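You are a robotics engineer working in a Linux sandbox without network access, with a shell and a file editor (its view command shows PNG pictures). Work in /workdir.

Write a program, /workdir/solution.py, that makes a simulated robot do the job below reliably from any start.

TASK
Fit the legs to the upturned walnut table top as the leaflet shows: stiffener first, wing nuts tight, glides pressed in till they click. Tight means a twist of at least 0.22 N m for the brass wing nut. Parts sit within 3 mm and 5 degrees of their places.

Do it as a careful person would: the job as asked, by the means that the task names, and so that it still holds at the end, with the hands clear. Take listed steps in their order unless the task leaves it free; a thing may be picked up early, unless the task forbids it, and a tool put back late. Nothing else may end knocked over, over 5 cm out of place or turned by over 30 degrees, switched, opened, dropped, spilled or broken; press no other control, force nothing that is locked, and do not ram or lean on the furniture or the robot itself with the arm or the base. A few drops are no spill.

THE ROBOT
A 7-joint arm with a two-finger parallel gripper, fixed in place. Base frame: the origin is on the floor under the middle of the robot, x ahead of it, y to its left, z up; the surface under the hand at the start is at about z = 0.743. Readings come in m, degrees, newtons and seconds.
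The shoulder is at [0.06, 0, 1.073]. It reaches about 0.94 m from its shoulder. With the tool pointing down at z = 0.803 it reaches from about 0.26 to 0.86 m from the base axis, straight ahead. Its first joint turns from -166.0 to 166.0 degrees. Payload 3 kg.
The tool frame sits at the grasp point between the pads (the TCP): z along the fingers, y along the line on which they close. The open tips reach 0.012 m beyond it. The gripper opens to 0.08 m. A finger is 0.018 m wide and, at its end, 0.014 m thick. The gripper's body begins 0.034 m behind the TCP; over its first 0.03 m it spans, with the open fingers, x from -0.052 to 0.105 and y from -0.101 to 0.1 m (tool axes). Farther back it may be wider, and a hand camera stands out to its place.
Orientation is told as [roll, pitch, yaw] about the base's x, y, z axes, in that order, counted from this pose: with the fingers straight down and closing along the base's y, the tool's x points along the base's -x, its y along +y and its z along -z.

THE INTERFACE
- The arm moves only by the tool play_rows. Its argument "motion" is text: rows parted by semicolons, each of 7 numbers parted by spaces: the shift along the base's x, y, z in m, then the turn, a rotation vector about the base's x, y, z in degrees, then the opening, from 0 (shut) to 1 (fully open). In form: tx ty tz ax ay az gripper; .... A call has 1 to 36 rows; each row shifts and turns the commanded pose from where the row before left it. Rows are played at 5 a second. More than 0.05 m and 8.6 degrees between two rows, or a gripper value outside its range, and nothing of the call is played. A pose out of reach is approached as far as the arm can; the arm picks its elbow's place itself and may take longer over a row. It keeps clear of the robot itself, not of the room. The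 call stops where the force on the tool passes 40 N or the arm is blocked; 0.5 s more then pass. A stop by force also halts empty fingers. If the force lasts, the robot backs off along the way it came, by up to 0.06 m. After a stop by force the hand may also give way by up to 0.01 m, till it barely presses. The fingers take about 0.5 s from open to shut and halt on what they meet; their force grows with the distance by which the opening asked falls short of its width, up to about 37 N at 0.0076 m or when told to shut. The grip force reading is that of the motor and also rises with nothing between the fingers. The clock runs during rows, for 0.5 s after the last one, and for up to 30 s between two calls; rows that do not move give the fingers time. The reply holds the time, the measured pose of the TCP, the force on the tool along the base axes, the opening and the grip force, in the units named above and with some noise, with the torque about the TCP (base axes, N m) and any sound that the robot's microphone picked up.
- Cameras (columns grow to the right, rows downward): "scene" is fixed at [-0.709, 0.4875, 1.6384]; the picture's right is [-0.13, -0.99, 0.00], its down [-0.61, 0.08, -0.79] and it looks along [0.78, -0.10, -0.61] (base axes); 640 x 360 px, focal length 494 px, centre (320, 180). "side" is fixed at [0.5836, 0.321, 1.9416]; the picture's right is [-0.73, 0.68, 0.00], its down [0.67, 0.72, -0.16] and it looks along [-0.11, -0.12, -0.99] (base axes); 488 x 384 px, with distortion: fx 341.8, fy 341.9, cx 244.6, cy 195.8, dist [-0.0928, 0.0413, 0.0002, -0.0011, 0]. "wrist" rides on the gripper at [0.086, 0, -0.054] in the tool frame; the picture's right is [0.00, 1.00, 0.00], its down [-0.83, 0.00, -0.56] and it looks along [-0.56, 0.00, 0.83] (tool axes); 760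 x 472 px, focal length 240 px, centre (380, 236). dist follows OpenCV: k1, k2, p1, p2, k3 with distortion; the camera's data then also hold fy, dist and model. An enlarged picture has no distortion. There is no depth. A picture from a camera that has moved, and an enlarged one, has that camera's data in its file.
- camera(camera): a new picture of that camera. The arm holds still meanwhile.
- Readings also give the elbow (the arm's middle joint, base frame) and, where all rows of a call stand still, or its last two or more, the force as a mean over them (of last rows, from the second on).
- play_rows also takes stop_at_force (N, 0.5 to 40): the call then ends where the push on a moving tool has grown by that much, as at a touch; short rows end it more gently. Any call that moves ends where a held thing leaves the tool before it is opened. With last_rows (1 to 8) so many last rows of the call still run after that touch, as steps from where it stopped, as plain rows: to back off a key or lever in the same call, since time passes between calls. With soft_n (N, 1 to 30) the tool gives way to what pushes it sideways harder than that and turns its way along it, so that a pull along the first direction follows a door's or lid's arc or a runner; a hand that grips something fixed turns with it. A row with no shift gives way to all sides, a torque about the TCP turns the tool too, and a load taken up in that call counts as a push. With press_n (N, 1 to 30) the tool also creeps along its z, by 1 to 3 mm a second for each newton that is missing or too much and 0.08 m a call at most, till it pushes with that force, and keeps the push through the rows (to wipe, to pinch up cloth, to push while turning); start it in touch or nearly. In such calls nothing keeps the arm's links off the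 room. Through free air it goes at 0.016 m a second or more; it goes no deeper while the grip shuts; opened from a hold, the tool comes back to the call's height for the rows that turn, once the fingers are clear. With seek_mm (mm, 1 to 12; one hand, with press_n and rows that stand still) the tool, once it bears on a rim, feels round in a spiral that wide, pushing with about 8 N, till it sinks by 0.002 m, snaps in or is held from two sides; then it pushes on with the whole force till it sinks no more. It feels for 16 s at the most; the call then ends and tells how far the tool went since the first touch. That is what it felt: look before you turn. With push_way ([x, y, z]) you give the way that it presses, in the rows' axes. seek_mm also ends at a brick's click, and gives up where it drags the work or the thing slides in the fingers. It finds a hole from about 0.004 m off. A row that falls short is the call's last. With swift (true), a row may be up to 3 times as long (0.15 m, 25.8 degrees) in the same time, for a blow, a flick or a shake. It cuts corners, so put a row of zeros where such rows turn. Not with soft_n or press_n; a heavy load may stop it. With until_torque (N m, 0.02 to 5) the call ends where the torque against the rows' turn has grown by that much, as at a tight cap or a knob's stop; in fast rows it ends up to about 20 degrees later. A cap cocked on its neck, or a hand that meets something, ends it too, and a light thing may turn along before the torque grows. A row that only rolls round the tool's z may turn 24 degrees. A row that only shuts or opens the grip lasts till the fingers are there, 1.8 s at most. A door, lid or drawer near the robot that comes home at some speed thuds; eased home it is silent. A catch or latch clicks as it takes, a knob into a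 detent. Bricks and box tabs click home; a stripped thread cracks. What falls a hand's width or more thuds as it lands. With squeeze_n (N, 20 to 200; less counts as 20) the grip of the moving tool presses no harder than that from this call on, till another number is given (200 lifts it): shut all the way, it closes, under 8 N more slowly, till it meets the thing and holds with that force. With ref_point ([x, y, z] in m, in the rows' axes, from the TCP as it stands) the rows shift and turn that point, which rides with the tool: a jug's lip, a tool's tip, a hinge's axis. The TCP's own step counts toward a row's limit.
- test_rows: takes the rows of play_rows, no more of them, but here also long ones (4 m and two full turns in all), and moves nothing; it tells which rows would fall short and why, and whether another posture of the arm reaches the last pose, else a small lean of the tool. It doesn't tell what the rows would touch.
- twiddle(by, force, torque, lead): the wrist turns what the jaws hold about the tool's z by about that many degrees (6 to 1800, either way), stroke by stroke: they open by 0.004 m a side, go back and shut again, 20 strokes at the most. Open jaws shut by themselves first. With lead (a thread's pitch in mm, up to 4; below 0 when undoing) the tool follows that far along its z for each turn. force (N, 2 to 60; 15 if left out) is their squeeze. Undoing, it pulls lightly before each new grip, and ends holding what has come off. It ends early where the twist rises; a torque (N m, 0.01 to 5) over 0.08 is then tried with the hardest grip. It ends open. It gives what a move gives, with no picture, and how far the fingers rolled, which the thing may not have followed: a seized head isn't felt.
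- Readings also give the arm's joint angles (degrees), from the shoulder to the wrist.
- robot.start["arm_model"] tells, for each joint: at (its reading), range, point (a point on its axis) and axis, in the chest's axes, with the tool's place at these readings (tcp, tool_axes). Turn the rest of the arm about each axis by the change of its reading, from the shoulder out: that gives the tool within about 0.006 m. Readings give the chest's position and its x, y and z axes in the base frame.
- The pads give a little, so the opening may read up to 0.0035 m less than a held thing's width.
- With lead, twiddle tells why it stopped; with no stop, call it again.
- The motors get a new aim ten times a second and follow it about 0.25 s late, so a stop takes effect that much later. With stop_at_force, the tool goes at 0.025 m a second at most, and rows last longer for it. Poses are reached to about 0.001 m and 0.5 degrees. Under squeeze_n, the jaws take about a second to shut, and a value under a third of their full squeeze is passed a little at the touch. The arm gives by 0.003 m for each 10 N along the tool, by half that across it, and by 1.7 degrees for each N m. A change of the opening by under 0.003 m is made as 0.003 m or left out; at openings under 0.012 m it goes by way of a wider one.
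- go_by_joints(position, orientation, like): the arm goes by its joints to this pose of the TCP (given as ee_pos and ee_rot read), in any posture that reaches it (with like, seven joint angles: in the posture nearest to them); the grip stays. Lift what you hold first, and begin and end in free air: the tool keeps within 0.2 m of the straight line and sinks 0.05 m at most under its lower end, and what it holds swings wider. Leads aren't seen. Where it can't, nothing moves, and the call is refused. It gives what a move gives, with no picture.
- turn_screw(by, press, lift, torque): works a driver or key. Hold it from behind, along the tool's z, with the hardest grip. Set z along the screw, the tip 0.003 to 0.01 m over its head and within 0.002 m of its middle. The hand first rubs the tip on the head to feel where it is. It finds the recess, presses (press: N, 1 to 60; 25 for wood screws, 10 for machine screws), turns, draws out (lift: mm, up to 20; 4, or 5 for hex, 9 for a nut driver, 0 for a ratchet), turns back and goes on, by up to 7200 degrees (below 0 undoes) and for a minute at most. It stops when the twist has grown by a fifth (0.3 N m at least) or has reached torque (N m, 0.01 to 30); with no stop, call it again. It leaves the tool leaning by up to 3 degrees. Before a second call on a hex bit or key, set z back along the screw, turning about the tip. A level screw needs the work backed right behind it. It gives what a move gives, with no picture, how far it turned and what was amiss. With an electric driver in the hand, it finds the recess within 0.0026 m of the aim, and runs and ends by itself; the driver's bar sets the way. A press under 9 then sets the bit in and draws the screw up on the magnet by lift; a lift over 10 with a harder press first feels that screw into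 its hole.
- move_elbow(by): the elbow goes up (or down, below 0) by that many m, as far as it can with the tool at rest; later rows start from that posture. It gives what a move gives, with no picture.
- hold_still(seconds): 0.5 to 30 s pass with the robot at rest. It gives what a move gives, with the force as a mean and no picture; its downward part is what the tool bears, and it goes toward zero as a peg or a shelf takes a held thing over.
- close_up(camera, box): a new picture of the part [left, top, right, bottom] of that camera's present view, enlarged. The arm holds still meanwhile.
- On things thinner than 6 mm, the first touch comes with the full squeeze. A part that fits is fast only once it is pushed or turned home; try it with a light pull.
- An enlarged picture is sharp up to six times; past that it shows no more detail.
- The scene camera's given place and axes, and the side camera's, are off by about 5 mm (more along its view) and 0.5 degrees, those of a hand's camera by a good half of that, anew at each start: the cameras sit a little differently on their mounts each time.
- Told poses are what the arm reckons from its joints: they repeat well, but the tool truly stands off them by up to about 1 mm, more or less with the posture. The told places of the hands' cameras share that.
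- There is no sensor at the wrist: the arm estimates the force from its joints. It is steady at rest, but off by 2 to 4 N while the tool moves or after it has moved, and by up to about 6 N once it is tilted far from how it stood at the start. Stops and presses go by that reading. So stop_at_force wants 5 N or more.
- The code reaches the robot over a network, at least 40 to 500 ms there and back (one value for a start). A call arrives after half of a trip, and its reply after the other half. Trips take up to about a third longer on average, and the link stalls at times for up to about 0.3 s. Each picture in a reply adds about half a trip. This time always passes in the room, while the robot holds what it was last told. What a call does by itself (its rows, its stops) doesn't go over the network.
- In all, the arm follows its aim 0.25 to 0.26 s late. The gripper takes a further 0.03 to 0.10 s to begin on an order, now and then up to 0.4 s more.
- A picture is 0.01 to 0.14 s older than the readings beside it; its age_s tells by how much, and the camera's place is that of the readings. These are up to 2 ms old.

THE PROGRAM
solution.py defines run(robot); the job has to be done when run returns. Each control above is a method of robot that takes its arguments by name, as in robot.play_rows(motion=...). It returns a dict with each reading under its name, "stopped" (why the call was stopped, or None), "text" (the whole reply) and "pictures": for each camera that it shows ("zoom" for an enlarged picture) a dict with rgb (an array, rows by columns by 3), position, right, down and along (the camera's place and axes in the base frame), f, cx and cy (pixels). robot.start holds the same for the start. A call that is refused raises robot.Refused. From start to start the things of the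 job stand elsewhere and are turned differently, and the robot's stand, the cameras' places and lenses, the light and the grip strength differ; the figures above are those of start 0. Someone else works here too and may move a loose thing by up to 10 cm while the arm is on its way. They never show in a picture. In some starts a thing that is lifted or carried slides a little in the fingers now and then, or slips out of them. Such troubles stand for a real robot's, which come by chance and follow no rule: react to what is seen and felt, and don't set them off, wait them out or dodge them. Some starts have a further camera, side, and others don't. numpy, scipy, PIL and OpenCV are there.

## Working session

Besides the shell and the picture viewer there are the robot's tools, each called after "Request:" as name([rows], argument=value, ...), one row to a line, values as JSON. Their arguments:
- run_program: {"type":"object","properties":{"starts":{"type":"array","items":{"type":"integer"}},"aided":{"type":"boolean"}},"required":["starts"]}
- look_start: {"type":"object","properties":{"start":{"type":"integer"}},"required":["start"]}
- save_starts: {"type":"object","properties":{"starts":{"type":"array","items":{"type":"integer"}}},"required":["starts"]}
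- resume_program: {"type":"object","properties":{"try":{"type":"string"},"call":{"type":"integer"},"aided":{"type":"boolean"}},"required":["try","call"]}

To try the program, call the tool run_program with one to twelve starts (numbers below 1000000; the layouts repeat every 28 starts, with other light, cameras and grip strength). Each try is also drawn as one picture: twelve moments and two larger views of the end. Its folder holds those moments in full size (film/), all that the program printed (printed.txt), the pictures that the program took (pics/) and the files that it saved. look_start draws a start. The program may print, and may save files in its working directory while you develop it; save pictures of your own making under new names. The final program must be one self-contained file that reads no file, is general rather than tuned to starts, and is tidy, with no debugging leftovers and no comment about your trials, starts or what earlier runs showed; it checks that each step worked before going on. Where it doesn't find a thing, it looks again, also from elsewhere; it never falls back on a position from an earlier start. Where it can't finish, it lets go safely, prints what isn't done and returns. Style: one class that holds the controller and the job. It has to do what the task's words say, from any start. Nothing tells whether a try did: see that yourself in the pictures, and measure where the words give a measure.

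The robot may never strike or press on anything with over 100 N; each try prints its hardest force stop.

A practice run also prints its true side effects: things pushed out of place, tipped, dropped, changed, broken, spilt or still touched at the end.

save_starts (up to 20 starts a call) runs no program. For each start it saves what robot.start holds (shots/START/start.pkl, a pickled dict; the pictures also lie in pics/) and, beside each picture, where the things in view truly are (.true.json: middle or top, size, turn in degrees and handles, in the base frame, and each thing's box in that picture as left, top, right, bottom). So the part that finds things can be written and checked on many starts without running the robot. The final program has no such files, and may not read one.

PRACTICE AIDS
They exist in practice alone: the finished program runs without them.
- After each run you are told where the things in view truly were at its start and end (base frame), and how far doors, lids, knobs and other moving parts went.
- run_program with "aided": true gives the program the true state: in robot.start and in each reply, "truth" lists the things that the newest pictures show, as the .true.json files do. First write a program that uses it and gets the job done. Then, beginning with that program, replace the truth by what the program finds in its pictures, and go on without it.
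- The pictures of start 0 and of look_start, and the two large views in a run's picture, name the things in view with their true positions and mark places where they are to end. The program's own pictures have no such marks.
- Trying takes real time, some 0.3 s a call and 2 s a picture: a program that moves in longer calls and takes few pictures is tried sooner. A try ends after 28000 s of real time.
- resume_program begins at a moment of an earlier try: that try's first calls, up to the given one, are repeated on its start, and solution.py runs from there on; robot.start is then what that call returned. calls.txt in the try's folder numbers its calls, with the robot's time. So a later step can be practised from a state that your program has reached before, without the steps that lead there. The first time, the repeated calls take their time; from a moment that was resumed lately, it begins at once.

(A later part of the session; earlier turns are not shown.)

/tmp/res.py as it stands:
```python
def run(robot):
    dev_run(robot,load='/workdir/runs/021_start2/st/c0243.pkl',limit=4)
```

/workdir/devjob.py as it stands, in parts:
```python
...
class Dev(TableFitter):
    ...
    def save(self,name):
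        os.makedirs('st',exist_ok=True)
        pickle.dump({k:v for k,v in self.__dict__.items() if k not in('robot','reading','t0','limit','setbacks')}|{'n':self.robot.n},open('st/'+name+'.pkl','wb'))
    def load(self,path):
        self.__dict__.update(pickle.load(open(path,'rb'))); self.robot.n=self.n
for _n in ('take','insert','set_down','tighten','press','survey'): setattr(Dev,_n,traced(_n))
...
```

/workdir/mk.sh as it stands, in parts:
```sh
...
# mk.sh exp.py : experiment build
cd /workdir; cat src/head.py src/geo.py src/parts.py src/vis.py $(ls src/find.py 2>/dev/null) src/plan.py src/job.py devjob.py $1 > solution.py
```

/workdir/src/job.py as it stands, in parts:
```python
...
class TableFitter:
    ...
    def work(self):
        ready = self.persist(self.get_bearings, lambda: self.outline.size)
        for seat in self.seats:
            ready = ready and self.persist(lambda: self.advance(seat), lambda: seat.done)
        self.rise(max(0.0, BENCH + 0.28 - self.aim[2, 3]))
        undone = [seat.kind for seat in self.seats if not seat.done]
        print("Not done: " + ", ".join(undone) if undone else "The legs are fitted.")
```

```bash
cd /workdir; cat src/plan.py
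```

```text
# ---------------------------------------------------------------- room for the hand
# A chart holds the height of the highest thing over each cell of the bench, once for each margin,
# and the poses of the hand that have not worked out.

TIP, OPEN = 0.0129, 0.08
SHOULDER = np.array([0.06, 0.0, 1.073])
UPPER_ARM, FOREARM, LONGEST, SHORTEST, MOST_TWIST = 0.3266, 0.3928, 0.713, 0.235, 156
CELL, CHART_CORNER, CHART_SIZE = 0.002, np.array([-0.5, -1.1]), (850, 1100)
CLOSE, NEAR, ROOMY = 0.002, 0.006, 0.016
LEANS = (0, 10, -10, 20, -20, 30, -30, 38, -38, 45, -45, 49, -49)

SKINS = {kind: skin_of([solid.corners for solid in model.solids], CELL) for kind, model in SHAPES.items()}
CAMERA_BOX = corners_of((-0.014,) * 3, (0.014,) * 3) @ turn(Y, -34).T + (0.092, 0, -0.062)
BODY_SKIN = skin_of([np.vstack([corners_of((-0.022, -0.102, -0.05), (0.022, 0.102, -0.034)),
                                corners_of((-0.032, -0.104, -0.16), (0.032, 0.104, -0.08))]),
                     corners_of((-0.053, -0.017, -0.08), (-0.02, 0.017, -0.035)),
                     np.vstack([CAMERA_BOX, corners_of((0.02, -0.014, -0.125), (0.03, 0.014, -0.095))]),
                     drum(0.046, -0.2, -0.103, count=12).solids[0].corners], 0.01)
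FINGER_SKIN = skin_of([corners_of((-0.009, 0, -0.008), (0.009, 0.0145, TIP)), finger_solids(0.0)[3]], 0.004)
BOWL = np.array([turn(Z, yaw) @ turn(Y, pitch) @ X for yaw in range(0, 360, 20) for pitch in range(0, 91, 20)])


def cells_of(points):
    return tuple(np.clip(((points[:, :2] - CHART_CORNER) / CELL).astype(int), 0, np.array(CHART_SIZE) - 1).T)


def chart_of(clouds, floor, shunned):
    heights = np.full(CHART_SIZE, floor, np.float32)
    for points in clouds:
        np.maximum.at(heights, cells_of(points), points[:, 2].astype(np.float32))
    sizes = {margin: 2 * round(margin / CELL) + 1 for margin in (CLOSE, NEAR, ROOMY)}
    return Record(heights={margin: cv2.dilate(heights, cv2.getStructuringElement(cv2.MORPH_ELLIPSE, (size, size)))
                           for margin, size in sizes.items()}, shunned=shunned)


def depth_in(chart, points, margin):
    """How far the points would have to rise to be clear."""
    return float((chart.heights[margin][cells_of(points)] - points[:, 2]).max())


def finger_skin(width):
    return np.vstack([(FINGER_SKIN + (0, width / 2, 0)) * (1, side, 1) for side in (-1, 1)])


def wrist_of(hand):
    """The two ends of the short link behind the hand."""
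    front = hand[:3, 3] - 0.2104 * hand[:3, 2]
    back = SHOULDER - front
    return front, front + 0.088 * unit(back - (back @ hand[:3, 2]) * hand[:3, 2])


def arm_skin(hand):
    front, wrist = wrist_of(hand)
    forearm = unit(unit(SHOULDER - wrist) + 0.15 * Z)
    side = 0.04 * unit(np.array([forearm[1], -forearm[0], 0]))
    centres = [front, *(wrist + length * forearm + way * side for length in (0, 0.06, 0.12, 0.2) for way in (-1, 1))]
    return (np.array(centres)[:, None] + 0.055 * BOWL).reshape(-1, 3)


def body_depth(chart, hand, margin):
    return depth_in(chart, np.vstack([apply(hand, BODY_SKIN), arm_skin(hand)]), margin) + margin / 2


def lifted_clear(chart, hand, skin):
    """The pose, raised as far as the hand and these points on it need to be well clear of everything."""
    return shifted(hand, Z * max(0.0, body_depth(chart, hand, ROOMY) + 0.006,
                                 depth_in(chart, apply(hand, skin), ROOMY) + 0.012))


def hand_at(position, yaw, tilt=(0, 0, 0)):
    return pose(position, turn(tilt, 1.0) @ turn(Z, yaw) @ FINGERS_DOWN)


def stance_of(hand):
    """The hand's pose as position, tilt and yaw, the yaw counted the way that the last joint can turn."""
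    tilt, middle = aligning(-Z, hand[:3, 2]), heading(hand[:3, 3] - SHOULDER) + 45
    yaw = heading(-(tilt.T @ hand[:3, 0]))
    return np.r_[hand[:3, 3], turn_vector(tilt), middle + wrap(yaw - middle)]


def clear_of_shoulder(hand):
    """The pose, moved outward if the arm can't fold up that far."""
    front = wrist_of(hand)[0] - SHOULDER
    lack = SHORTEST + 0.07 - np.linalg.norm(front[:2])
    return shifted(hand, max(0.0, lack) * unit(front * (1, 1, 0)))


def side_on(place):
    """A pose of the hand from which a bar lies right across the wrist camera's picture."""
    way = (place[:3, 3] - SHOULDER) * (1, 1, 0)
    spot = SHOULDER + unit(way) * np.clip(np.linalg.norm(way), 0.38, 0.72)
    return hand_at((*spot[:2], BENCH + 0.17), heading(way) + wrap(heading(place[:3, 1]) - heading(way), 180))


def way_between(start, end, step=0.04, angle=8.0):
    first, last = stance_of(start), stance_of(end)
    change = last - first
    count = max(np.linalg.norm(change[:3]) / step, (np.linalg.norm(change[3:6]) + abs(change[6])) / angle, 1)
    stances = np.linspace(first, last, int(np.ceil(count - 1e-6)) + 1)[1:]
    return [hand_at(stance[:3], stance[6], stance[3:6]) for stance in stances]


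def alike(first, second):
    """Whether two poses of the hand differ by little more than their height."""
    change = change_between(first, second)
    return np.linalg.norm(change[:2]) < 0.015 and np.linalg.norm(change[3:]) < 13


def strain_of(chart, hand):
    """How awkward a pose of the hand is; infinite where it is out of reach or has no room."""
    line = wrist_of(hand)[1] - SHOULDER
    stretch, lean = np.linalg.norm(line), angle_between(hand[:3, 2], -Z)
    if not SHORTEST < stretch < LONGEST or lean > 56:
        return np.inf
    twist = abs(stance_of(hand)[6] - heading(hand[:3, 3] - SHOULDER) - 45)
    bend = np.degrees(np.arccos((FOREARM ** 2 + stretch ** 2 - UPPER_ARM ** 2) / (2 * FOREARM * stretch)))
    overbent = bend + 12 - angle_between(line, hand[:3, 2]) > 22
    if twist > MOST_TWIST or overbent or body_depth(chart, hand, NEAR) > 0:
        return np.inf
    return (200 * max(0.0, stretch - 0.695) + 30 * max(0.0, 0.28 - stretch) + (twist / 130) ** 4 + lean / 20
            + 1.5 * (body_depth(chart, hand, ROOMY) > 0) + 4 * sum(alike(hand, other) for other in chart.shunned))


# ---------------------------------------------------------------- grips

def pinch(point, closing, width, wanted, needed, cost=0.0, gap=0.014):
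    """A way to take a part: the point and the closing direction in its axes, its width there,
    how far the pads should and must reach below that point, and how much wider they open."""
    return Record(point=np.array(point), closing=closing, width=width, wanted=wanted, needed=needed, cost=cost, gap=gap)


def pinches_of(kind, place):
    if kind == "stiffener":
        return [pinch((x, 0, 0.007), Y, 0.014, 0.002, -0.001, 60 * abs(x)) for x in np.linspace(-0.08, 0.08, 9)]
    if kind == "frame":
        return [pinch((0, side * 0.1237, 0.095), turn(X, -9.8 * side) @ Y, 0.022, 0.014, 0.012, gap=0.024)
                for side in (-1, 1)]
    if kind == "nut":
        return [pinch((0, 0, 0.015), X, 0.039, 0.007, 0.002, 2),
                *(pinch((0, 0, 0.005), toward(90 + yaw), 0.016, 0.0035, 0.0, abs(yaw) / 15) for yaw in range(-18, 19, 9))]
    if kind == "washer":
        return [pinch((0, 0, 0.001), toward(yaw), 0.024, 0.0035, -0.0012) for yaw in range(0, 180, 15)]
    if abs(place[2, 2]) < 0.97:
        return [pinch((0, 0, 0.018), place[:3, :3].T @ unit(np.cross(place[:3, 2], Z)), 0.026, 0.005, 0.002)]
    return [pinch((0, 0, 0.0155), toward(yaw), 0.026, 0.004, 0.002) for yaw in range(0, 180, 15)]


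def grips_on(thing, chart, others):
    """All poses in which the hand can take a thing, given the charts with and without that thing."""
    found = []
    for way in pinches_of(thing.kind, thing.place):
        point, closing = apply(thing.place, way.point), thing.place[:3, :3] @ way.closing
        if abs(closing[2]) > 0.38:
            continue
        roll = aligning(closing * (1, 1, 0), closing)
        for side, lean in product((-90, 90), LEANS):
            rotation = roll @ turn(Z, heading(closing) + side) @ turn(Y, lean) @ FINGERS_DOWN
            tips = (corners_of((-0.009, 0, TIP - 0.0038), (0.009, 0, TIP - 0.0038)) @ rotation[2]).min()
            reach = way.wanted + 0.003 * abs(np.sin(np.radians(lean)))
            hand = pose(point - rotation @ (0, 0, 0.0038) - roll[:, 2] * (reach + tips), rotation)
            for gap in (way.gap, 0.007):
                fingers = apply(hand, finger_skin(way.width + gap))
                lift = max(0.0, depth_in(others, fingers, CLOSE) + 0.001)
                if reach - lift >= way.needed:
                    cost = (way.cost + strain_of(chart, shifted(hand, lift * Z)) + 1.5 * (gap < way.gap)
                            + 1.5 * (depth_in(others, fingers, NEAR) > lift) + 1500 * lift * (thing.kind == "washer"))
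                    found.append(Record(hand=shifted(hand, lift * Z), pinch=way, opening=way.width + gap,
                                        reach=reach - lift, cost=cost))
                    break
    return sorted((grip for grip in found if np.isfinite(grip.cost)), key=lambda grip: grip.cost)


# For each kind: the turn after which its seat repeats, the height over the seat at which it enters, the least
# and the most height at which it may be let go, and the height at which it then comes to rest.
ENTRIES = {
    "stiffener": Record(period=180, entry=0.014, least=0.004, most=0.0115, rest=0.0),
    "frame": Record(period=180, entry=0.020, least=0.0003, most=0.002, rest=0.0),
    "washer": Record(period=15, entry=0.016, least=0.003, most=0.008, rest=0.0),
    "nut": Record(period=15, entry=0.014, least=0.0078, most=0.009, rest=0.0079),
    "glide": Record(period=15, entry=0.010, least=0.002, most=0.006, rest=0.0015),
}

# The tilts through which a part that lies wrong can be righted step by step.
RIGHTING = {"nut": (20, 90, 105), "glide": (48, 90, 98, 104)}


def misfit(kind, place, seat):
    """How far a part stands off its seat at the most, sideways and upward."""
    yaw = heading(seat[:3, :3].T @ place[:3, 0])
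    ideal = seat @ level((0, 0, 0), yaw if kind in SMALL else yaw - wrap(yaw, 180))
    offsets = apply(place, CORNERS[kind]) - apply(ideal, CORNERS[kind])
    return np.linalg.norm(offsets[:, :2], axis=1).max(), offsets[:, 2].max()


def drops_into(kind, seat):
    """The ways to let a held part go into its seat, as a function of how it is held."""
    way = ENTRIES[kind]
    drops = [Record(place=seat @ level((0, 0, 0), yaw), least=way.least, most=way.most, cost=0.0)
             for yaw in range(0, 360, way.period)]
    return lambda held: drops


def drops_onto(thing, top, others):
    """The ways to set a held part down on the top: as nearly upright as may be, or else as it lies now."""
    tilt, lying = tilt_of(thing.place), top[:3, :3].T @ thing.place[:3, :3]
    spots = [np.array([x, y, 0.0]) for x in (0, -0.065, 0.065) for y in (0.04, -0.04, 0.105, -0.105)]
    spots = [spot for spot in spots if depth_in(others, apply(top, spot + BOWL * (0.025, 0.025, 0)), ROOMY) < 0][:4]

    def drops(held):
        attitudes, closing = [(np.eye(3), 0.0)], heading(held[1, :3])
        if thing.kind == "glide" or abs(wrap(closing, 180)) < 25:
            attitudes += [(turn(X, side * less) @ turn(Z, -closing), less / 12)
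                          for less in RIGHTING.get(thing.kind, ()) if less < tilt - 25 for side in (-1, 1)]
        if tilt > 20 and thing.place[2, 3] < top[2, 3] - 0.005:
            attitudes.append((lying, 16.0))
        for rotation, cost in attitudes:
            if (rotation @ held[2, :3])[2] > -0.55:
                continue
            for spot, yaw in product(spots, range(0, 360, 30)):
                place = resting(thing.kind, turn(Z, yaw) @ rotation, spot, 0.0)
                skin = apply(place, SKINS[thing.kind][::7])
                if np.abs(np.abs(skin[:, 1]) - 0.078).max() < 0.064 and depth_in(others, apply(top, skin), NEAR) < 0.001:
                    yield Record(place=top @ place, least=0.0005, most=0.004, cost=cost + 10 * abs(spot).sum())
    return drops


def best_drop(chart, held, width, drops):
    """The least awkward of the drops, with the height at which the fingers have room to let go; or None."""
    fingers, best = finger_skin(width + 0.004), None
    for drop in drops:
        hand = drop.place @ inverse(held)
        if hand[2, 2] > -0.55:
            continue
        height = max(drop.least, depth_in(chart, apply(hand, fingers), CLOSE) + 0.0017)
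        if height <= drop.most:
            strain = drop.cost + strain_of(chart, shifted(hand, height * Z))
            if strain < (best.strain if best else np.inf):
                best = Record(**{**vars(drop), "height": height, "strain": strain})
    return best


def best_grip(thing, chart, others, drops, near, pull):
    """The least awkward grip with which a thing can be taken and brought to one of the drops; or None.
    Each degree by which it differs from the pose near counts against it with the weight pull."""
    grips = grips_on(thing, chart, others)
    for grip in grips:
        grip.cost += pull * (angle_between(grip.hand[:3, 2], near[:3, 2]) + abs(stance_of(grip.hand) - stance_of(near))[6])
    best = None
    for grip in sorted(grips, key=lambda grip: grip.cost):
        if best and grip.cost > best.cost - 0.3:
            break
        held = inverse(grip.hand) @ thing.place
        drop = best_drop(others, held, grip.pinch.width, drops(held))
        if drop and grip.cost + drop.strain < (best.cost if best else np.inf):
            grip.cost += drop.strain
            best = grip
    return best


def best_press(chart, point):
    """The least awkward pose in which the shut fingers touch a point from above."""
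    hands = []
    for yaw, lean in product(range(0, 360, 20), LEANS[:7]):
        rotation = turn(Z, yaw) @ turn(Y, lean) @ FINGERS_DOWN
        hands.append(pose(point - rotation @ (-0.007 * np.sign(lean), 0, TIP), rotation))
    return min(hands, key=lambda hand: strain_of(chart, hand))


# ---------------------------------------------------------------- strokes on a wing nut
# A lane is a run of yaws through which the hand, at some lean, can turn between the frame's legs.

def turning_hand(nut, yaw, lean):
    return pose(nut + (TIP + 0.004) * Z, turn(Z, yaw) @ turn(Y, lean) @ FINGERS_DOWN)


def lanes_at(chart, nut):
    lanes = []
    yaws = heading(nut - SHOULDER) + 45 + np.arange(-MOST_TWIST, MOST_TWIST + 1, 3)
    for lean in (0, -12, 12):
        for free, run in groupby(yaws, lambda yaw: np.isfinite(strain_of(chart, turning_hand(nut, yaw, lean)))):
            run = list(run)
            if free and len(run) > 4:
                lanes.append(Record(lean=lean, first=run[-1], last=run[0]))
    return lanes


def best_stroke(lanes, present, wings, seating):
    """The lane and the yaw at which to shut the fingers, so as to turn wings at this yaw farthest clockwise.

    Shut within about 25 degrees of the wings' line, the pads take the hub and drive the wings once they lag
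    by 28; up to 55 degrees they wedge the wings on; beyond that they take them by their tips."""
    best = None
    for lane in lanes:
        for yaw in np.arange(lane.last, lane.first + 1, 3):
            lag = (wings - yaw + 15) % 180 - 15
            gain = yaw - lane.last + (lag - 28 if lag < 55 and (seating or lag > 28) else 0)
            if seating:
                merit = min(gain, 70) - 25 * (26 < lag < 58) - 8 * (lag >= 58) - 200 * (lag > 70)
            else:
                merit = gain - 15 * (26 < lag < 62) - 60 * (lag > 100)
            merit -= 25 * (lane is not present) + 100 * (gain < 12) + abs(lane.lean) / 2
            if not best or merit > best[0]:
                best = merit, lane, yaw
    return best[1:]
```

```bash
cd /workdir; cat src/vis.py src/find.py; cat dev.py; cat mont.py
```

```text
# ---------------------------------------------------------------- fitting shapes to pictures
# A view has an image, a lens (f, cx, cy), the camera's pose and the solids of the hand.

def view_of(picture):
    axes = Rotation.from_matrix(np.transpose([picture[name] for name in ("right", "down", "along")]))
    return Record(rgb=picture["rgb"], image=cv2.GaussianBlur(picture["rgb"].astype(np.float32), (0, 0), 0.8),
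                  f=picture["f"], centre=np.array([picture["cx"], picture["cy"]]) - 0.5,
                  camera=pose(picture["position"], axes.as_matrix()), blinds=[])


def pixels_of(view, in_camera):
    depth = np.maximum(in_camera[..., 2:], 1e-3)
    return in_camera[..., :2] / depth * view.f + view.centre


def drawn(model, in_camera, view):
    """Where a shape's edge samples fall in the picture, and the unit normals of the edges there."""
    samples = samples_of(model, inverse(in_camera)[:3, 3])
    spots = pixels_of(view, apply(in_camera, samples[:, 0]))
    along = unit(pixels_of(view, apply(in_camera, samples[:, 0] + 1e-4 * samples[:, 1])) - spots)
    return spots, along[:, ::-1] * (1, -1)


def in_sight(model, in_camera, view):
    eye = inverse(in_camera)[:3, 3]
    samples = samples_of(model, eye)
    rays = unit(eye - samples[:, 0])
    points = apply(in_camera, samples[:, 0])
    spots = pixels_of(view, points)
    seen = (np.einsum("nfk,nk->nf", samples[:, 2:], rays).max(axis=1) > 0.03) & (points[:, 2] > 0.02)
    seen &= np.all((spots > 4) & (spots < np.array(view.image.shape[1::-1]) - 5), axis=1)
    seen[seen] = ~hidden(samples[seen, 0], eye, model.solids)
    seen[seen] = ~hidden(points[seen], np.zeros(3), view.blinds)
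    return seen


def colours_at(image, spots):
    grid = spots.astype(np.float32)
    return cv2.remap(image, grid[..., 0], grid[..., 1], cv2.INTER_LINEAR, borderMode=cv2.BORDER_REPLICATE)


def edges_near(view, spots, normals, reach):
    """For each sample, the signed distance in pixels to the likeliest edge, and that edge's clearness."""
    steps = np.arange(-reach - 2, reach + 2.1, 0.5)
    across = spots[:, None] + steps[:, None] * normals[:, None]
    along = (normals[:, ::-1] * (1, -1))[:, None]
    profile = np.mean([colours_at(view.image, across + offset * along) for offset in (-2, 0, 2)], axis=0)
    slope = np.linalg.norm(profile[:, 4:] - profile[:, :-4], axis=2)
    clear = slope / (profile[:, 2:-2].mean(axis=2) + 40)
    steps = steps[2:-2]
    peak = np.zeros(slope.shape, bool)
    peak[:, 1:-1] = (slope[:, 1:-1] >= slope[:, :-2]) & (slope[:, 1:-1] > slope[:, 2:])
    merit = peak * clear / (clear + 0.12) * np.exp(-0.7 * (steps / reach) ** 2)
    rows, best = np.arange(len(spots)), np.clip(merit.argmax(axis=1), 1, len(steps) - 2)
    before, middle, after = (slope[rows, best + offset] for offset in (-1, 0, 1))
    fine = np.clip(0.25 * (before - after) / np.minimum(before - 2 * middle + after, -1e-6), -0.25, 0.25)
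    return steps[best] + fine, np.clip((clear[rows, best] - 0.03) / 0.09, 0, 1) * peak[rows, best]


def fit_edges(views, staged, slack, reaches=(8, 5, 3, 2, 2)):
    """Find the changes (about as large as slack) with which staged(changes, view), a shape and its pose
    in the camera, lies on the pictures' edges. Also tells what share of the samples found an edge."""
    slack = np.array(slack, float)
    free = np.flatnonzero(slack)
    changes, support = np.zeros(len(slack)), 0.0
    for reach in reaches:
        slopes, gaps, trust = [], [], []
        for view in views:
            model, place = staged(changes, view)
            seen = in_sight(model, place, view)
            if not seen.any():
                continue
            spots, normals = (values[seen] for values in drawn(model, place, view))
            gap, clear = edges_near(view, spots, normals, reach)
            tried = [drawn(*staged(changes + 0.01 * slack * (np.arange(len(slack)) == index), view), view)[0]
                     for index in free]
            slopes.append(100 * np.einsum("pnk,nk->np", np.array(tried)[:, seen] - spots, normals))
            gaps.append(gap)
            trust.append(clear)
        if not gaps:
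            return changes, 0.0
        slopes, gaps, trust = map(np.concatenate, (slopes, gaps, trust))
        step = np.zeros(len(free))
        for width in np.geomspace(reach, max(0.6, reach / 5), 6):
            weight = trust / (1 + ((gaps - slopes @ step) / width) ** 2) ** 2 / (4 * width ** 2)
            step = np.linalg.solve(slopes.T * weight @ slopes + np.eye(len(free)),
                                   slopes.T * weight @ gaps - changes[free] / slack[free])
        changes[free] += step * slack[free]
        support = float(np.mean(trust * (np.abs(gaps - slopes @ step) < 1.5)))
    return changes, support


# ---------------------------------------------------------------- finding things in pictures

SEARCHED = (0.72, 0.36)


def silhouette(view, solids):
    """The pixels that these solids, given in the camera's axes, take up."""
    mask = np.zeros(view.image.shape[:2], np.uint8)
    for solid in solids:
        ahead = solid.corners[:, 2] > 0.02
        front, back = solid.corners[ahead][:, None], solid.corners[~ahead]
        cuts = front + (back - front) * (front[..., 2:] - 0.02) / (front[..., 2:] - back[:, 2:])
        if ahead.any():
            spots = pixels_of(view, np.vstack([front[:, 0], cuts.reshape(-1, 3)]))
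            cv2.fillConvexPoly(mask, cv2.convexHull(spots.round().astype(np.int32)), 1)
    return mask


def covered(view):
    return cv2.dilate(silhouette(view, [solid for solid in view.blinds if not solid.bears]), np.ones((5, 5), np.uint8))


def floor_plan(view, plane, half, cell):
    """What a view shows of a plane (given as a pose), as seen from straight above, and where it shows it."""
    x, y = np.meshgrid(*(np.arange(-reach, reach + cell / 2, cell) for reach in half))
    in_camera = apply(inverse(view.camera) @ plane, np.stack([x, y, 0 * x], axis=-1))
    spots = pixels_of(view, in_camera)
    shown = (in_camera[..., 2] > 0.02) & np.all((spots > 0) & (spots < view.image.shape[1::-1]), axis=-1)
    return colours_at(view.image, spots), shown & (colours_at(covered(view), spots) == 0)


def contrasts(values, shown, inner, outer, cell, yaws):
    """By how much a rectangle stands out from the band round it, for each of its yaws and each cell."""
    cells = int(np.hypot(*outer) / cell) + 1
    offsets = np.stack(np.meshgrid(*[np.arange(-cells, cells + 1) * cell] * 2), axis=-1)
    layers = np.dstack([values * shown, shown]).astype(np.float32)
    scores = []
    for yaw in yaws:
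        local = np.abs(offsets @ turn(Z, yaw)[:2, :2])
        inside = np.all(local <= inner, axis=-1)
        sums = [cv2.filter2D(layers, -1, (mask / mask.sum()).astype(np.float32), borderType=cv2.BORDER_CONSTANT)
                for mask in (inside, np.all(local <= outer, axis=-1) & ~inside)]
        within, around = (total[..., 0] / np.maximum(total[..., 1], 0.02) for total in sums)
        scores.append((within - around) * np.sqrt(np.clip(np.minimum(sums[0][..., 1], sums[1][..., 1]), 0, 1)))
    return np.array(scores)


def peaks_of(scores, plane, half, cell, yaws, count, apart):
    """The highest scores, no two of them close together, each with its pose on the plane."""
    best, peaks = scores.max(axis=0), []
    for _ in range(count):
        row, column = np.unravel_index(best.argmax(), best.shape)
        place = level((column * cell - half[0], row * cell - half[1], 0), yaws[scores[:, row, column].argmax()])
        peaks.append((best[row, column], plane @ place))
        cv2.circle(best, (int(column), int(row)), int(apart / cell), -1.0, -1)
    return peaks


def top_guesses(views):
    """Likely poses of the walnut top, a rectangle that is redder than its surroundings."""
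    plane, half, cell, yaws = pose((0.2, 0, BENCH + TOP_HEIGHT)), (0.9, 0.9), 0.008, np.arange(0, 180, 3)
    scores = 0
    for view in views:
        colours, shown = floor_plan(view, plane, half, cell)
        red = np.log(colours[..., 0] + 12) - np.log(colours[..., 1] + 12)
        red = np.clip(red - np.median(red[shown]), -0.05, 0.25)
        scores = scores + contrasts(red, shown, (0.2, 0.145), (0.24, 0.185), cell, yaws)
    return [place for _, place in peaks_of(scores, plane, half, cell, yaws, 3, 0.25)]


def colour_clue(kind, colours, walnut):
    """How well each colour suits that kind of thing, from 0 to 1, judged against the walnut's colour."""
    logs = np.log(colours + 12) - np.log(walnut + 12)
    blue, bright = logs[..., 2] - logs[..., 0], logs[..., 1]
    if kind == "nut":
        return np.clip((-0.1 - blue) / 0.2, 0, 1)
    if kind in ("top", "holder", "bench"):
        return np.clip((0.18 - abs(blue - 0.03)) / 0.06, 0, 1)
    lit = {"frame": 0.1 - bright, "stiffener": bright + 0.6, "glide": bright + 0.1}.get(kind, bright + 0.35)
    return np.clip((blue - 0.14) / 0.12, 0, 1) * np.clip(lit / 0.2, 0, 1)


def bench_outline(view, plane, walnut):
    """Corners of the part of the wooden bench that the view shows, in the plane's axes."""
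    colours, shown = floor_plan(view, plane, SEARCHED, 0.004)
    wood = cv2.morphologyEx(np.uint8(shown & (colour_clue("bench", colours, walnut) > 0.9)), cv2.MORPH_OPEN,
                            np.ones((5, 5), np.uint8))
    return cv2.convexHull(cv2.findNonZero(wood))[:, 0] * 0.004 - SEARCHED if wood.any() else np.zeros((0, 2))


def blobs_of(kind, view, plane, outline, walnut, count):
    """Poses on the plane, within the outline, where something has the colour and size of that kind of part."""
    cell, yaws, inner, outer, apart = 0.002, [0], (0.009, 0.009), (0.024, 0.024), 0.025
    if kind in ("stiffener", "frame"):
        cell, yaws, apart = 0.004, np.arange(0, 180, 3), 0.08
        inner, outer = ((0.148, 0.006), (0.17, 0.022)) if kind == "stiffener" else ((0.022, 0.135), (0.04, 0.155))
    colours, shown = floor_plan(view, plane, SEARCHED, cell)
    bench = cv2.fillConvexPoly(np.zeros(shown.shape, np.uint8), np.int32((outline + SEARCHED) / cell), 1)
    scores = contrasts(colour_clue(kind, colours, walnut) * bench, shown, inner, outer, cell, yaws)
    return [place for score, place in peaks_of(scores, plane, SEARCHED, cell, yaws, count, apart) if score > 0.25]


def colour_match(view, kind, place, walnut):
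    """The share of a thing that the view shows, how much of that has its colour, and how well the two coincide."""
    in_camera = inverse(view.camera) @ place
    inside, free = silhouette(view, placed(in_camera, SHAPES[kind].solids)), covered(view) == 0
    band = 2 * int(0.005 * view.f / np.linalg.norm(in_camera[:3, 3])) + 3
    judged = (cv2.dilate(inside, np.ones((band, band), np.uint8)) > 0) & free
    clue, inside = colour_clue(kind, view.image[judged], walnut), inside[judged]
    spots = pixels_of(view, apply(in_camera, SHAPES[kind].edges[:, 0])).astype(np.float32)
    shown = cv2.remap(free.astype(np.uint8), spots[None], None, cv2.INTER_NEAREST).mean()
    common = float((clue * inside).sum())
    return Record(shown=shown, filled=common / (inside.sum() + 1), overlap=common / (np.maximum(clue, inside).sum() + 1))


def edge_layers(view, spread):
    """How clear the picture's edges are in each of 12 directions, each edge widened by so many pixels."""
    slopes = np.stack([cv2.Sobel(view.image, -1, *order) / 4 for order in ((1, 0), (0, 1))], axis=-1)
    strength = np.linalg.norm(slopes, axis=-1)
    steepest = np.take_along_axis(slopes, strength.argmax(axis=-1)[..., None, None], axis=2)[:, :, 0]
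    clear = np.clip((np.linalg.norm(strength, axis=-1) / (view.image.mean(axis=-1) + 40) - 0.03) / 0.12, 0, 1)
    facing = np.degrees(np.arctan2(steepest[..., 1], steepest[..., 0]))
    kernel = np.ones((2 * spread + 1,) * 2, np.uint8)
    return np.array([cv2.dilate(clear * (np.abs(wrap(facing - 15 * index, 180)) < 15), kernel) for index in range(12)])


def search_edges(view, model, places, reach, step, ways):
    """Slide the shape two ways from each of these poses; gives where each lies best on the edges, best first."""
    offsets = np.array(list(product(np.arange(-reach, reach + step / 2, step), repeat=2))) @ ways
    distance = np.linalg.norm(places[0][:3, 3] - view.camera[:3, 3])
    layers = edge_layers(view, int(np.ceil(0.5 * step * view.f / distance)))
    found = []
    for place in places:
        in_camera = inverse(view.camera) @ place
        seen = in_sight(model, in_camera, view)
        if seen.sum() < 12:
            continue
        normals = drawn(model, in_camera, view)[1][seen]
        points = apply(in_camera, samples_of(model, inverse(in_camera)[:3, 3])[seen, 0])
        spots = pixels_of(view, points + (offsets @ view.camera[:3, :3])[:, None]).round().astype(int)
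        columns, rows = np.clip(spots, 0, np.array(view.image.shape[1::-1]) - 1).T
        facing = (np.degrees(np.arctan2(normals[:, 1], normals[:, 0])) / 15).round().astype(int) % 12
        scores = layers[facing[:, None], rows, columns].sum(axis=0) / (seen.sum() + 6)
        scores -= 0.02 * np.linalg.norm(offsets, axis=1) / reach
        found.append((scores.max(), shifted(place, offsets[scores.argmax()])))
    return [place for _, place in sorted(found, key=lambda entry: -entry[0])]


def fit_pose(views, kind, place, slack, reaches, pivot=None):
    """Fit a thing's shape to the views; the slack of its pose is counted in the pivot's axes, if there is one."""
    pivot = pose(place[:3, 3]) if pivot is None else pivot

    def moved(change):
        return pivot @ nudged(np.eye(4), change) @ inverse(pivot) @ place

    def staged(change, view):
        return SHAPES[kind], inverse(view.camera) @ moved(change)

    change, support = fit_edges(views, staged, slack, reaches)
    return Record(kind=kind, place=moved(change), support=support)


def fits_of(views, kind, guesses, reach, step, slack, count, pivot=None):
    """Fit a thing from the most promising guesses, each slid along those of the first two axes that have slack."""
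    pixels = 2 * step * views[0].f / np.linalg.norm(guesses[0][:3, 3] - views[0].camera[:3, 3])
    ways = (np.eye(4) if pivot is None else pivot)[:3, :2] * np.sign(slack[:2])
    return [fit_pose(views, kind, start, slack, np.geomspace(max(pixels, 5), 2, 5).round(), pivot)
            for start in search_edges(views[0], SHAPES[kind], guesses, reach, step, ways.T)[:count]]
import pickle,time,os,glob,json
for _f in ('head','geo','parts','vis','plan','find'):
    if os.path.exists(f'/workdir/src/{_f}.py'): exec(open(f'/workdir/src/{_f}.py').read())
np.set_printoptions(precision=3,suppress=True,linewidth=160)
def mkview(p):
    return Record(image=cv2.GaussianBlur(p['rgb'].astype(np.float32),(0,0),0.8),rgb=p['rgb'],f=p['f'],centre=np.array([p['cx'],p['cy']])-0.5,
      middle=np.array(p['rgb'].shape[1::-1])/2-0.5,free=np.ones(p['rgb'].shape[:2],np.float32),camera=pose(p['position'],Rotation.from_matrix(np.array([p['right'],p['down'],p['along']]).T).as_matrix()),told=pose(p['position'],Rotation.from_matrix(np.array([p['right'],p['down'],p['along']]).T).as_matrix()),blinds=[])
def overlay(view,model,place,im=None,col=(0,255,0)):
    if im is None: im=np.ascontiguousarray((255*(view.rgb/255.)**0.7).astype(np.uint8))
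    s,n=drawn(model,place,view); v=in_sight(model,place,view)
    for p,q in zip(s[v],n[v]):
        t=q[::-1]*(1,-1)*2
        cv2.line(im,tuple(((p-t)*16).astype(int)),tuple(((p+t)*16).astype(int)),col,1,cv2.LINE_AA,4)
    return im
def sheet(ims,cols,w=None,out='/tmp/a.png'):
    if w: ims=[cv2.resize(i,(w,int(i.shape[0]*w/i.shape[1])),interpolation=cv2.INTER_AREA) for i in ims]
    ims=list(ims)
    while len(ims)%cols: ims.append(ims[0]*0)
    cv2.imwrite(out,np.vstack([np.hstack(ims[k:k+cols]) for k in range(0,len(ims),cols)])[...,::-1])
def load_data(s):
    d=pickle.load(open(sorted(glob.glob(f'/workdir/runs/*_start{s}/data.pkl'))[-1],'rb'))
    for v in d['views']+[d['first']]: v.image=cv2.GaussianBlur(v.rgb.astype(np.float32),(0,0),0.8)
    return d
def run_pics(run):
    """call number -> png path"""
    calls=[l.split() for l in open(f'/workdir/runs/{run}/calls.txt')]
    ns=[int(c[0]) for c in calls if c[-1] in('camera','close_up')]
    files=sorted((f for f in glob.glob(f'/workdir/runs/{run}/pics/*.png') if not os.path.basename(f).startswith('000')),key=lambda f:int(os.path.basename(f).split('_')[0]))
    return dict(zip(ns[-len(files):],files))
def told_view(path):
    p=json.load(open(path[:-4]+'.json')); p['rgb']=cv2.imread(path)[...,::-1].copy(); return view_of(p)
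def state(run,n):
    f=[f for f in sorted(glob.glob(f'/workdir/runs/{run}/st/*.pkl')) if int(f[-8:-4])<=n][-1]; return Record(**pickle.load(open(f,'rb')))
def run_view(run,n):
    with open(f'/workdir/runs/{run}/views.pkl','rb') as f:
        while True:
            d=pickle.load(f)
            if d['n']==n: break
    v=told_view(run_pics(run)[n]); v.hand=d['hand']; v.camera=d['camera']; v.blinds=placed(inverse(inverse(d['hand'])@d['camera']),hand_solids(d['width'])); v.things=d['things']; v.held=d['held']; return v
import sys,cv2,numpy as np
# usage: mont.py out cols width files...
out,cols,w=sys.argv[1],int(sys.argv[2]),int(sys.argv[3])
ims=[]
for f in sys.argv[4:]:
    im=cv2.imread(f); h=int(round(im.shape[0]*w/im.shape[1])); im=cv2.resize(im,(w,h),interpolation=cv2.INTER_AREA)
    cv2.putText(im,f.split('/')[-1][:-4],(3,14),0,0.45,(0,0,255),1); ims.append(im)
H=max(i.shape[0] for i in ims)
ims=[cv2.copyMakeBorder(i,0,H-i.shape[0],0,0,0) for i in ims]
while len(ims)%cols: ims.append(ims[0]*0)
cv2.imwrite(out,np.vstack([np.hstack(ims[i:i+cols]) for i in range(0,len(ims),cols)]))
```

```bash
cd /workdir; python - <<'E'
s=open('devjob.py').read()
s=s.replace("('robot','reading','t0','limit','setbacks')","('robot','reading','t0','limit','setbacks','get_bearings','nutfit')")
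s=s.replace("self.robot.n=self.n","self.robot.n=self.n; self.ctx=''")
open('devjob.py','w').write(s)
E
cat > final.sh <<'E'
#!/bin/bash
# final, self-contained build
cd /workdir
{ cat src/head.py src/geo.py src/parts.py src/vis.py src/find.py src/plan.py src/job.py; printf '\n\ndef run(robot):\n    TableFitter(robot).work()\n'; } > solution.py
E
chmod +x final.sh; ./mk.sh /tmp/res.py; tail -30 runs/021_start2/log.txt | cut -c1-220
```

```text
272    check_cargo washer NO slip [-0.05  0.02 -1.3  -0.76 -0.68 -0.14] sup 0.98 shown 0.55 ovl 0.29 | 2nd washer 0.58 0.29 tilt 5
272 SETBACK in line_up the held part can't be made out
272 >> recover t=471
272 >> set_down t=471
275    check_cargo washer NO slip [ 0.11  0.01 -1.4  -0.86 -0.53 -0.16] sup 0.94 shown 0.80 ovl 0.39 | 2nd washer 0.35 0.39 tilt 6
278   lower off [ 0.19  0.04  0.09  0.01 -0.2   0.03] F [-0.4  0.4  0.4]
282    refind washer OK [-0.2 40.2  0.4] yaw 90 tilt 0.3 sup 0.95 shown 1.00 ovl 0.83
285 >> survey t=492
285 MOVE washer [-0.2 40.2  0.4] yaw 90 tilt 0.3 seat lean 0 cost 4.8 w 0.024 [0. 0. 0.] 0.7s
285 >> take washer washer t=493
291    refind washer OK [ 0.2 40.1  0.3] yaw 90 tilt 0.4 sup 0.94 shown 1.00 ovl 0.81
293   lower off [-0.15  0.19 -0.21 -0.09  0.07 -0.08] F [-1.6  0.3  0.1]
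294   lower off [-0.05  0.19  0.09 -0.09  0.07 -0.08] F [0.  1.8 0.7]
296 SETBACK in take the fingers haven't got hold of the part
Traceback (most recent call last):
  File "solution.py", line 1638, in dev_run
    try: c.work()
         ~~~~~~^^
  File "solution.py", line 1523, in work
    ready = ready and self.persist(lambda: self.advance(seat), lambda: seat.done)
                      ~~~~~~~~~~~~^^^^^^^^^^^^^^^^^^^^^^^^^^^^^^^^^^^^^^^^^^^^^^^
  File "solution.py", line 1510, in persist
    self.recover()
    ~~~~~~~~~~~~^^
  File "solution.py", line 1626, in recover
    if self.setbacks>self.limit: raise SystemError('too many setbacks')
                                 ^^^^^^^^^^^^^^^^^^^^^^^^^^^^^^^^^^^^^^
SystemError: too many setbacks

END
```

Request:
resume_program(try="021_start2", call=243)

```text
start 2: the program ran to its end; ended at 681 s after 234 calls; force stops 1, the hardest at 40 N; side effects: none; picture: runs/023_start2/film.png
truly, at the start (base frame, m): steel stiffener middle [0.576, -0.378, 0.747], turned 8.0 degrees; steel leg frame middle [0.491, 0.252, 0.8], turned -96.0 degrees; steel leg frame middle [0.452, -0.293, 0.8], turned -89.0 degrees; wide washer middle [0.41, 0.332, 0.767], turned -90.0 degrees; wide washer middle [0.47, 0.332, 0.767], turned -90.0 degrees; wide washer middle [0.53, 0.332, 0.767], turned -90.0 degrees; wide washer middle [0.59, 0.332, 0.767], turned -90.0 degrees; brass wing nut middle [0.466, -0.502, 0.75], turned -39.0 degrees; white glide middle [0.71, 0.395, 0.75], turned 121.0 degrees; brass wing nut middle [0.589, -0.48, 0.75], turned -17.0 degrees; white glide middle [0.321, 0.309, 0.75], turned 0.0 degrees; brass wing nut middle [0.615, -0.302, 0.75], turned 90.0 degrees; white glide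 middle [0.346, 0.368, 0.75], turned -92.0 degrees; brass wing nut middle [0.691, -0.27, 0.75], turned 123.0 degrees; white glide middle [0.59, 0.471, 0.75], turned 146.0 degrees; walnut table top middle [0.5, -0.02, 0.766], turned -90.0 degrees
truly, at the end (base frame, m): steel stiffener middle [0.5, -0.022, 0.764], turned 90.0 degrees; steel leg frame middle [0.499, 0.124, 0.831], turned -90.0 degrees; steel leg frame middle [0.499, -0.164, 0.831], turned -90.0 degrees; wide washer middle [0.425, 0.303, 0.75], turned 176.0 degrees; wide washer middle [0.46, 0.125, 0.776], turned -150.0 degrees; wide washer middle [0.541, 0.125, 0.776], turned -30.0 degrees; wide washer middle [0.46, -0.165, 0.776], turned 152.0 degrees; brass wing nut middle [0.466, -0.502, 0.75], turned -39.0 degrees; white glide middle [0.71, 0.395, 0.75], turned 121.0 degrees; brass wing nut middle [0.589, -0.48, 0.75], turned -17.0 degrees; white glide middle [0.321, 0.309, 0.75], turned 0.0 degrees; brass wing nut middle [0.615, -0.302, 0.75], turned 90.0 degrees; white glide middle [0.346, 0.368, 0.75], turned -92.0 degrees; white glide middle [0.59, 0.471, 0.75], turned 146.0 degrees; walnut table top middle [0.5, -0.02, 0.766], turned -90.0 degrees; leaflet middle [0.827, 0.007, 0.873], turned -105.0 degrees
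Setback: the fingers haven't got hold of the part
Setback: the part has slipped out of the fingers
Setback: the fingers haven't got hold of the part
Setback: no washer is to be seen
Setback: no washer is to be seen
t call last):
  File "solution.py", line 1678, in dev_run
    try: c.work()
         ~~~~~~^^
  File "solution.py", line 1556, in work
    ready = ready and self.persist(lambda: self.advance(seat), lambda: seat.done)
                      ~~~~~~~~~~~~^^^^^^^^^^^^^^^^^^^^^^^^^^^^^^^^^^^^^^^^^^^^^^^
  File "solution.py", line 1543, in persist
    self.recover()
    ~~~~~~~~~~~~^^
  File "solution.py", line 1666, in recover
    if self.setbacks>self.limit: raise SystemError('too many setbacks')
                                 ^^^^^^^^^^^^^^^^^^^^^^^^^^^^^^^^^^^^^^
SystemError: too many setbacks

calls 477 setbacks 5 372s
```

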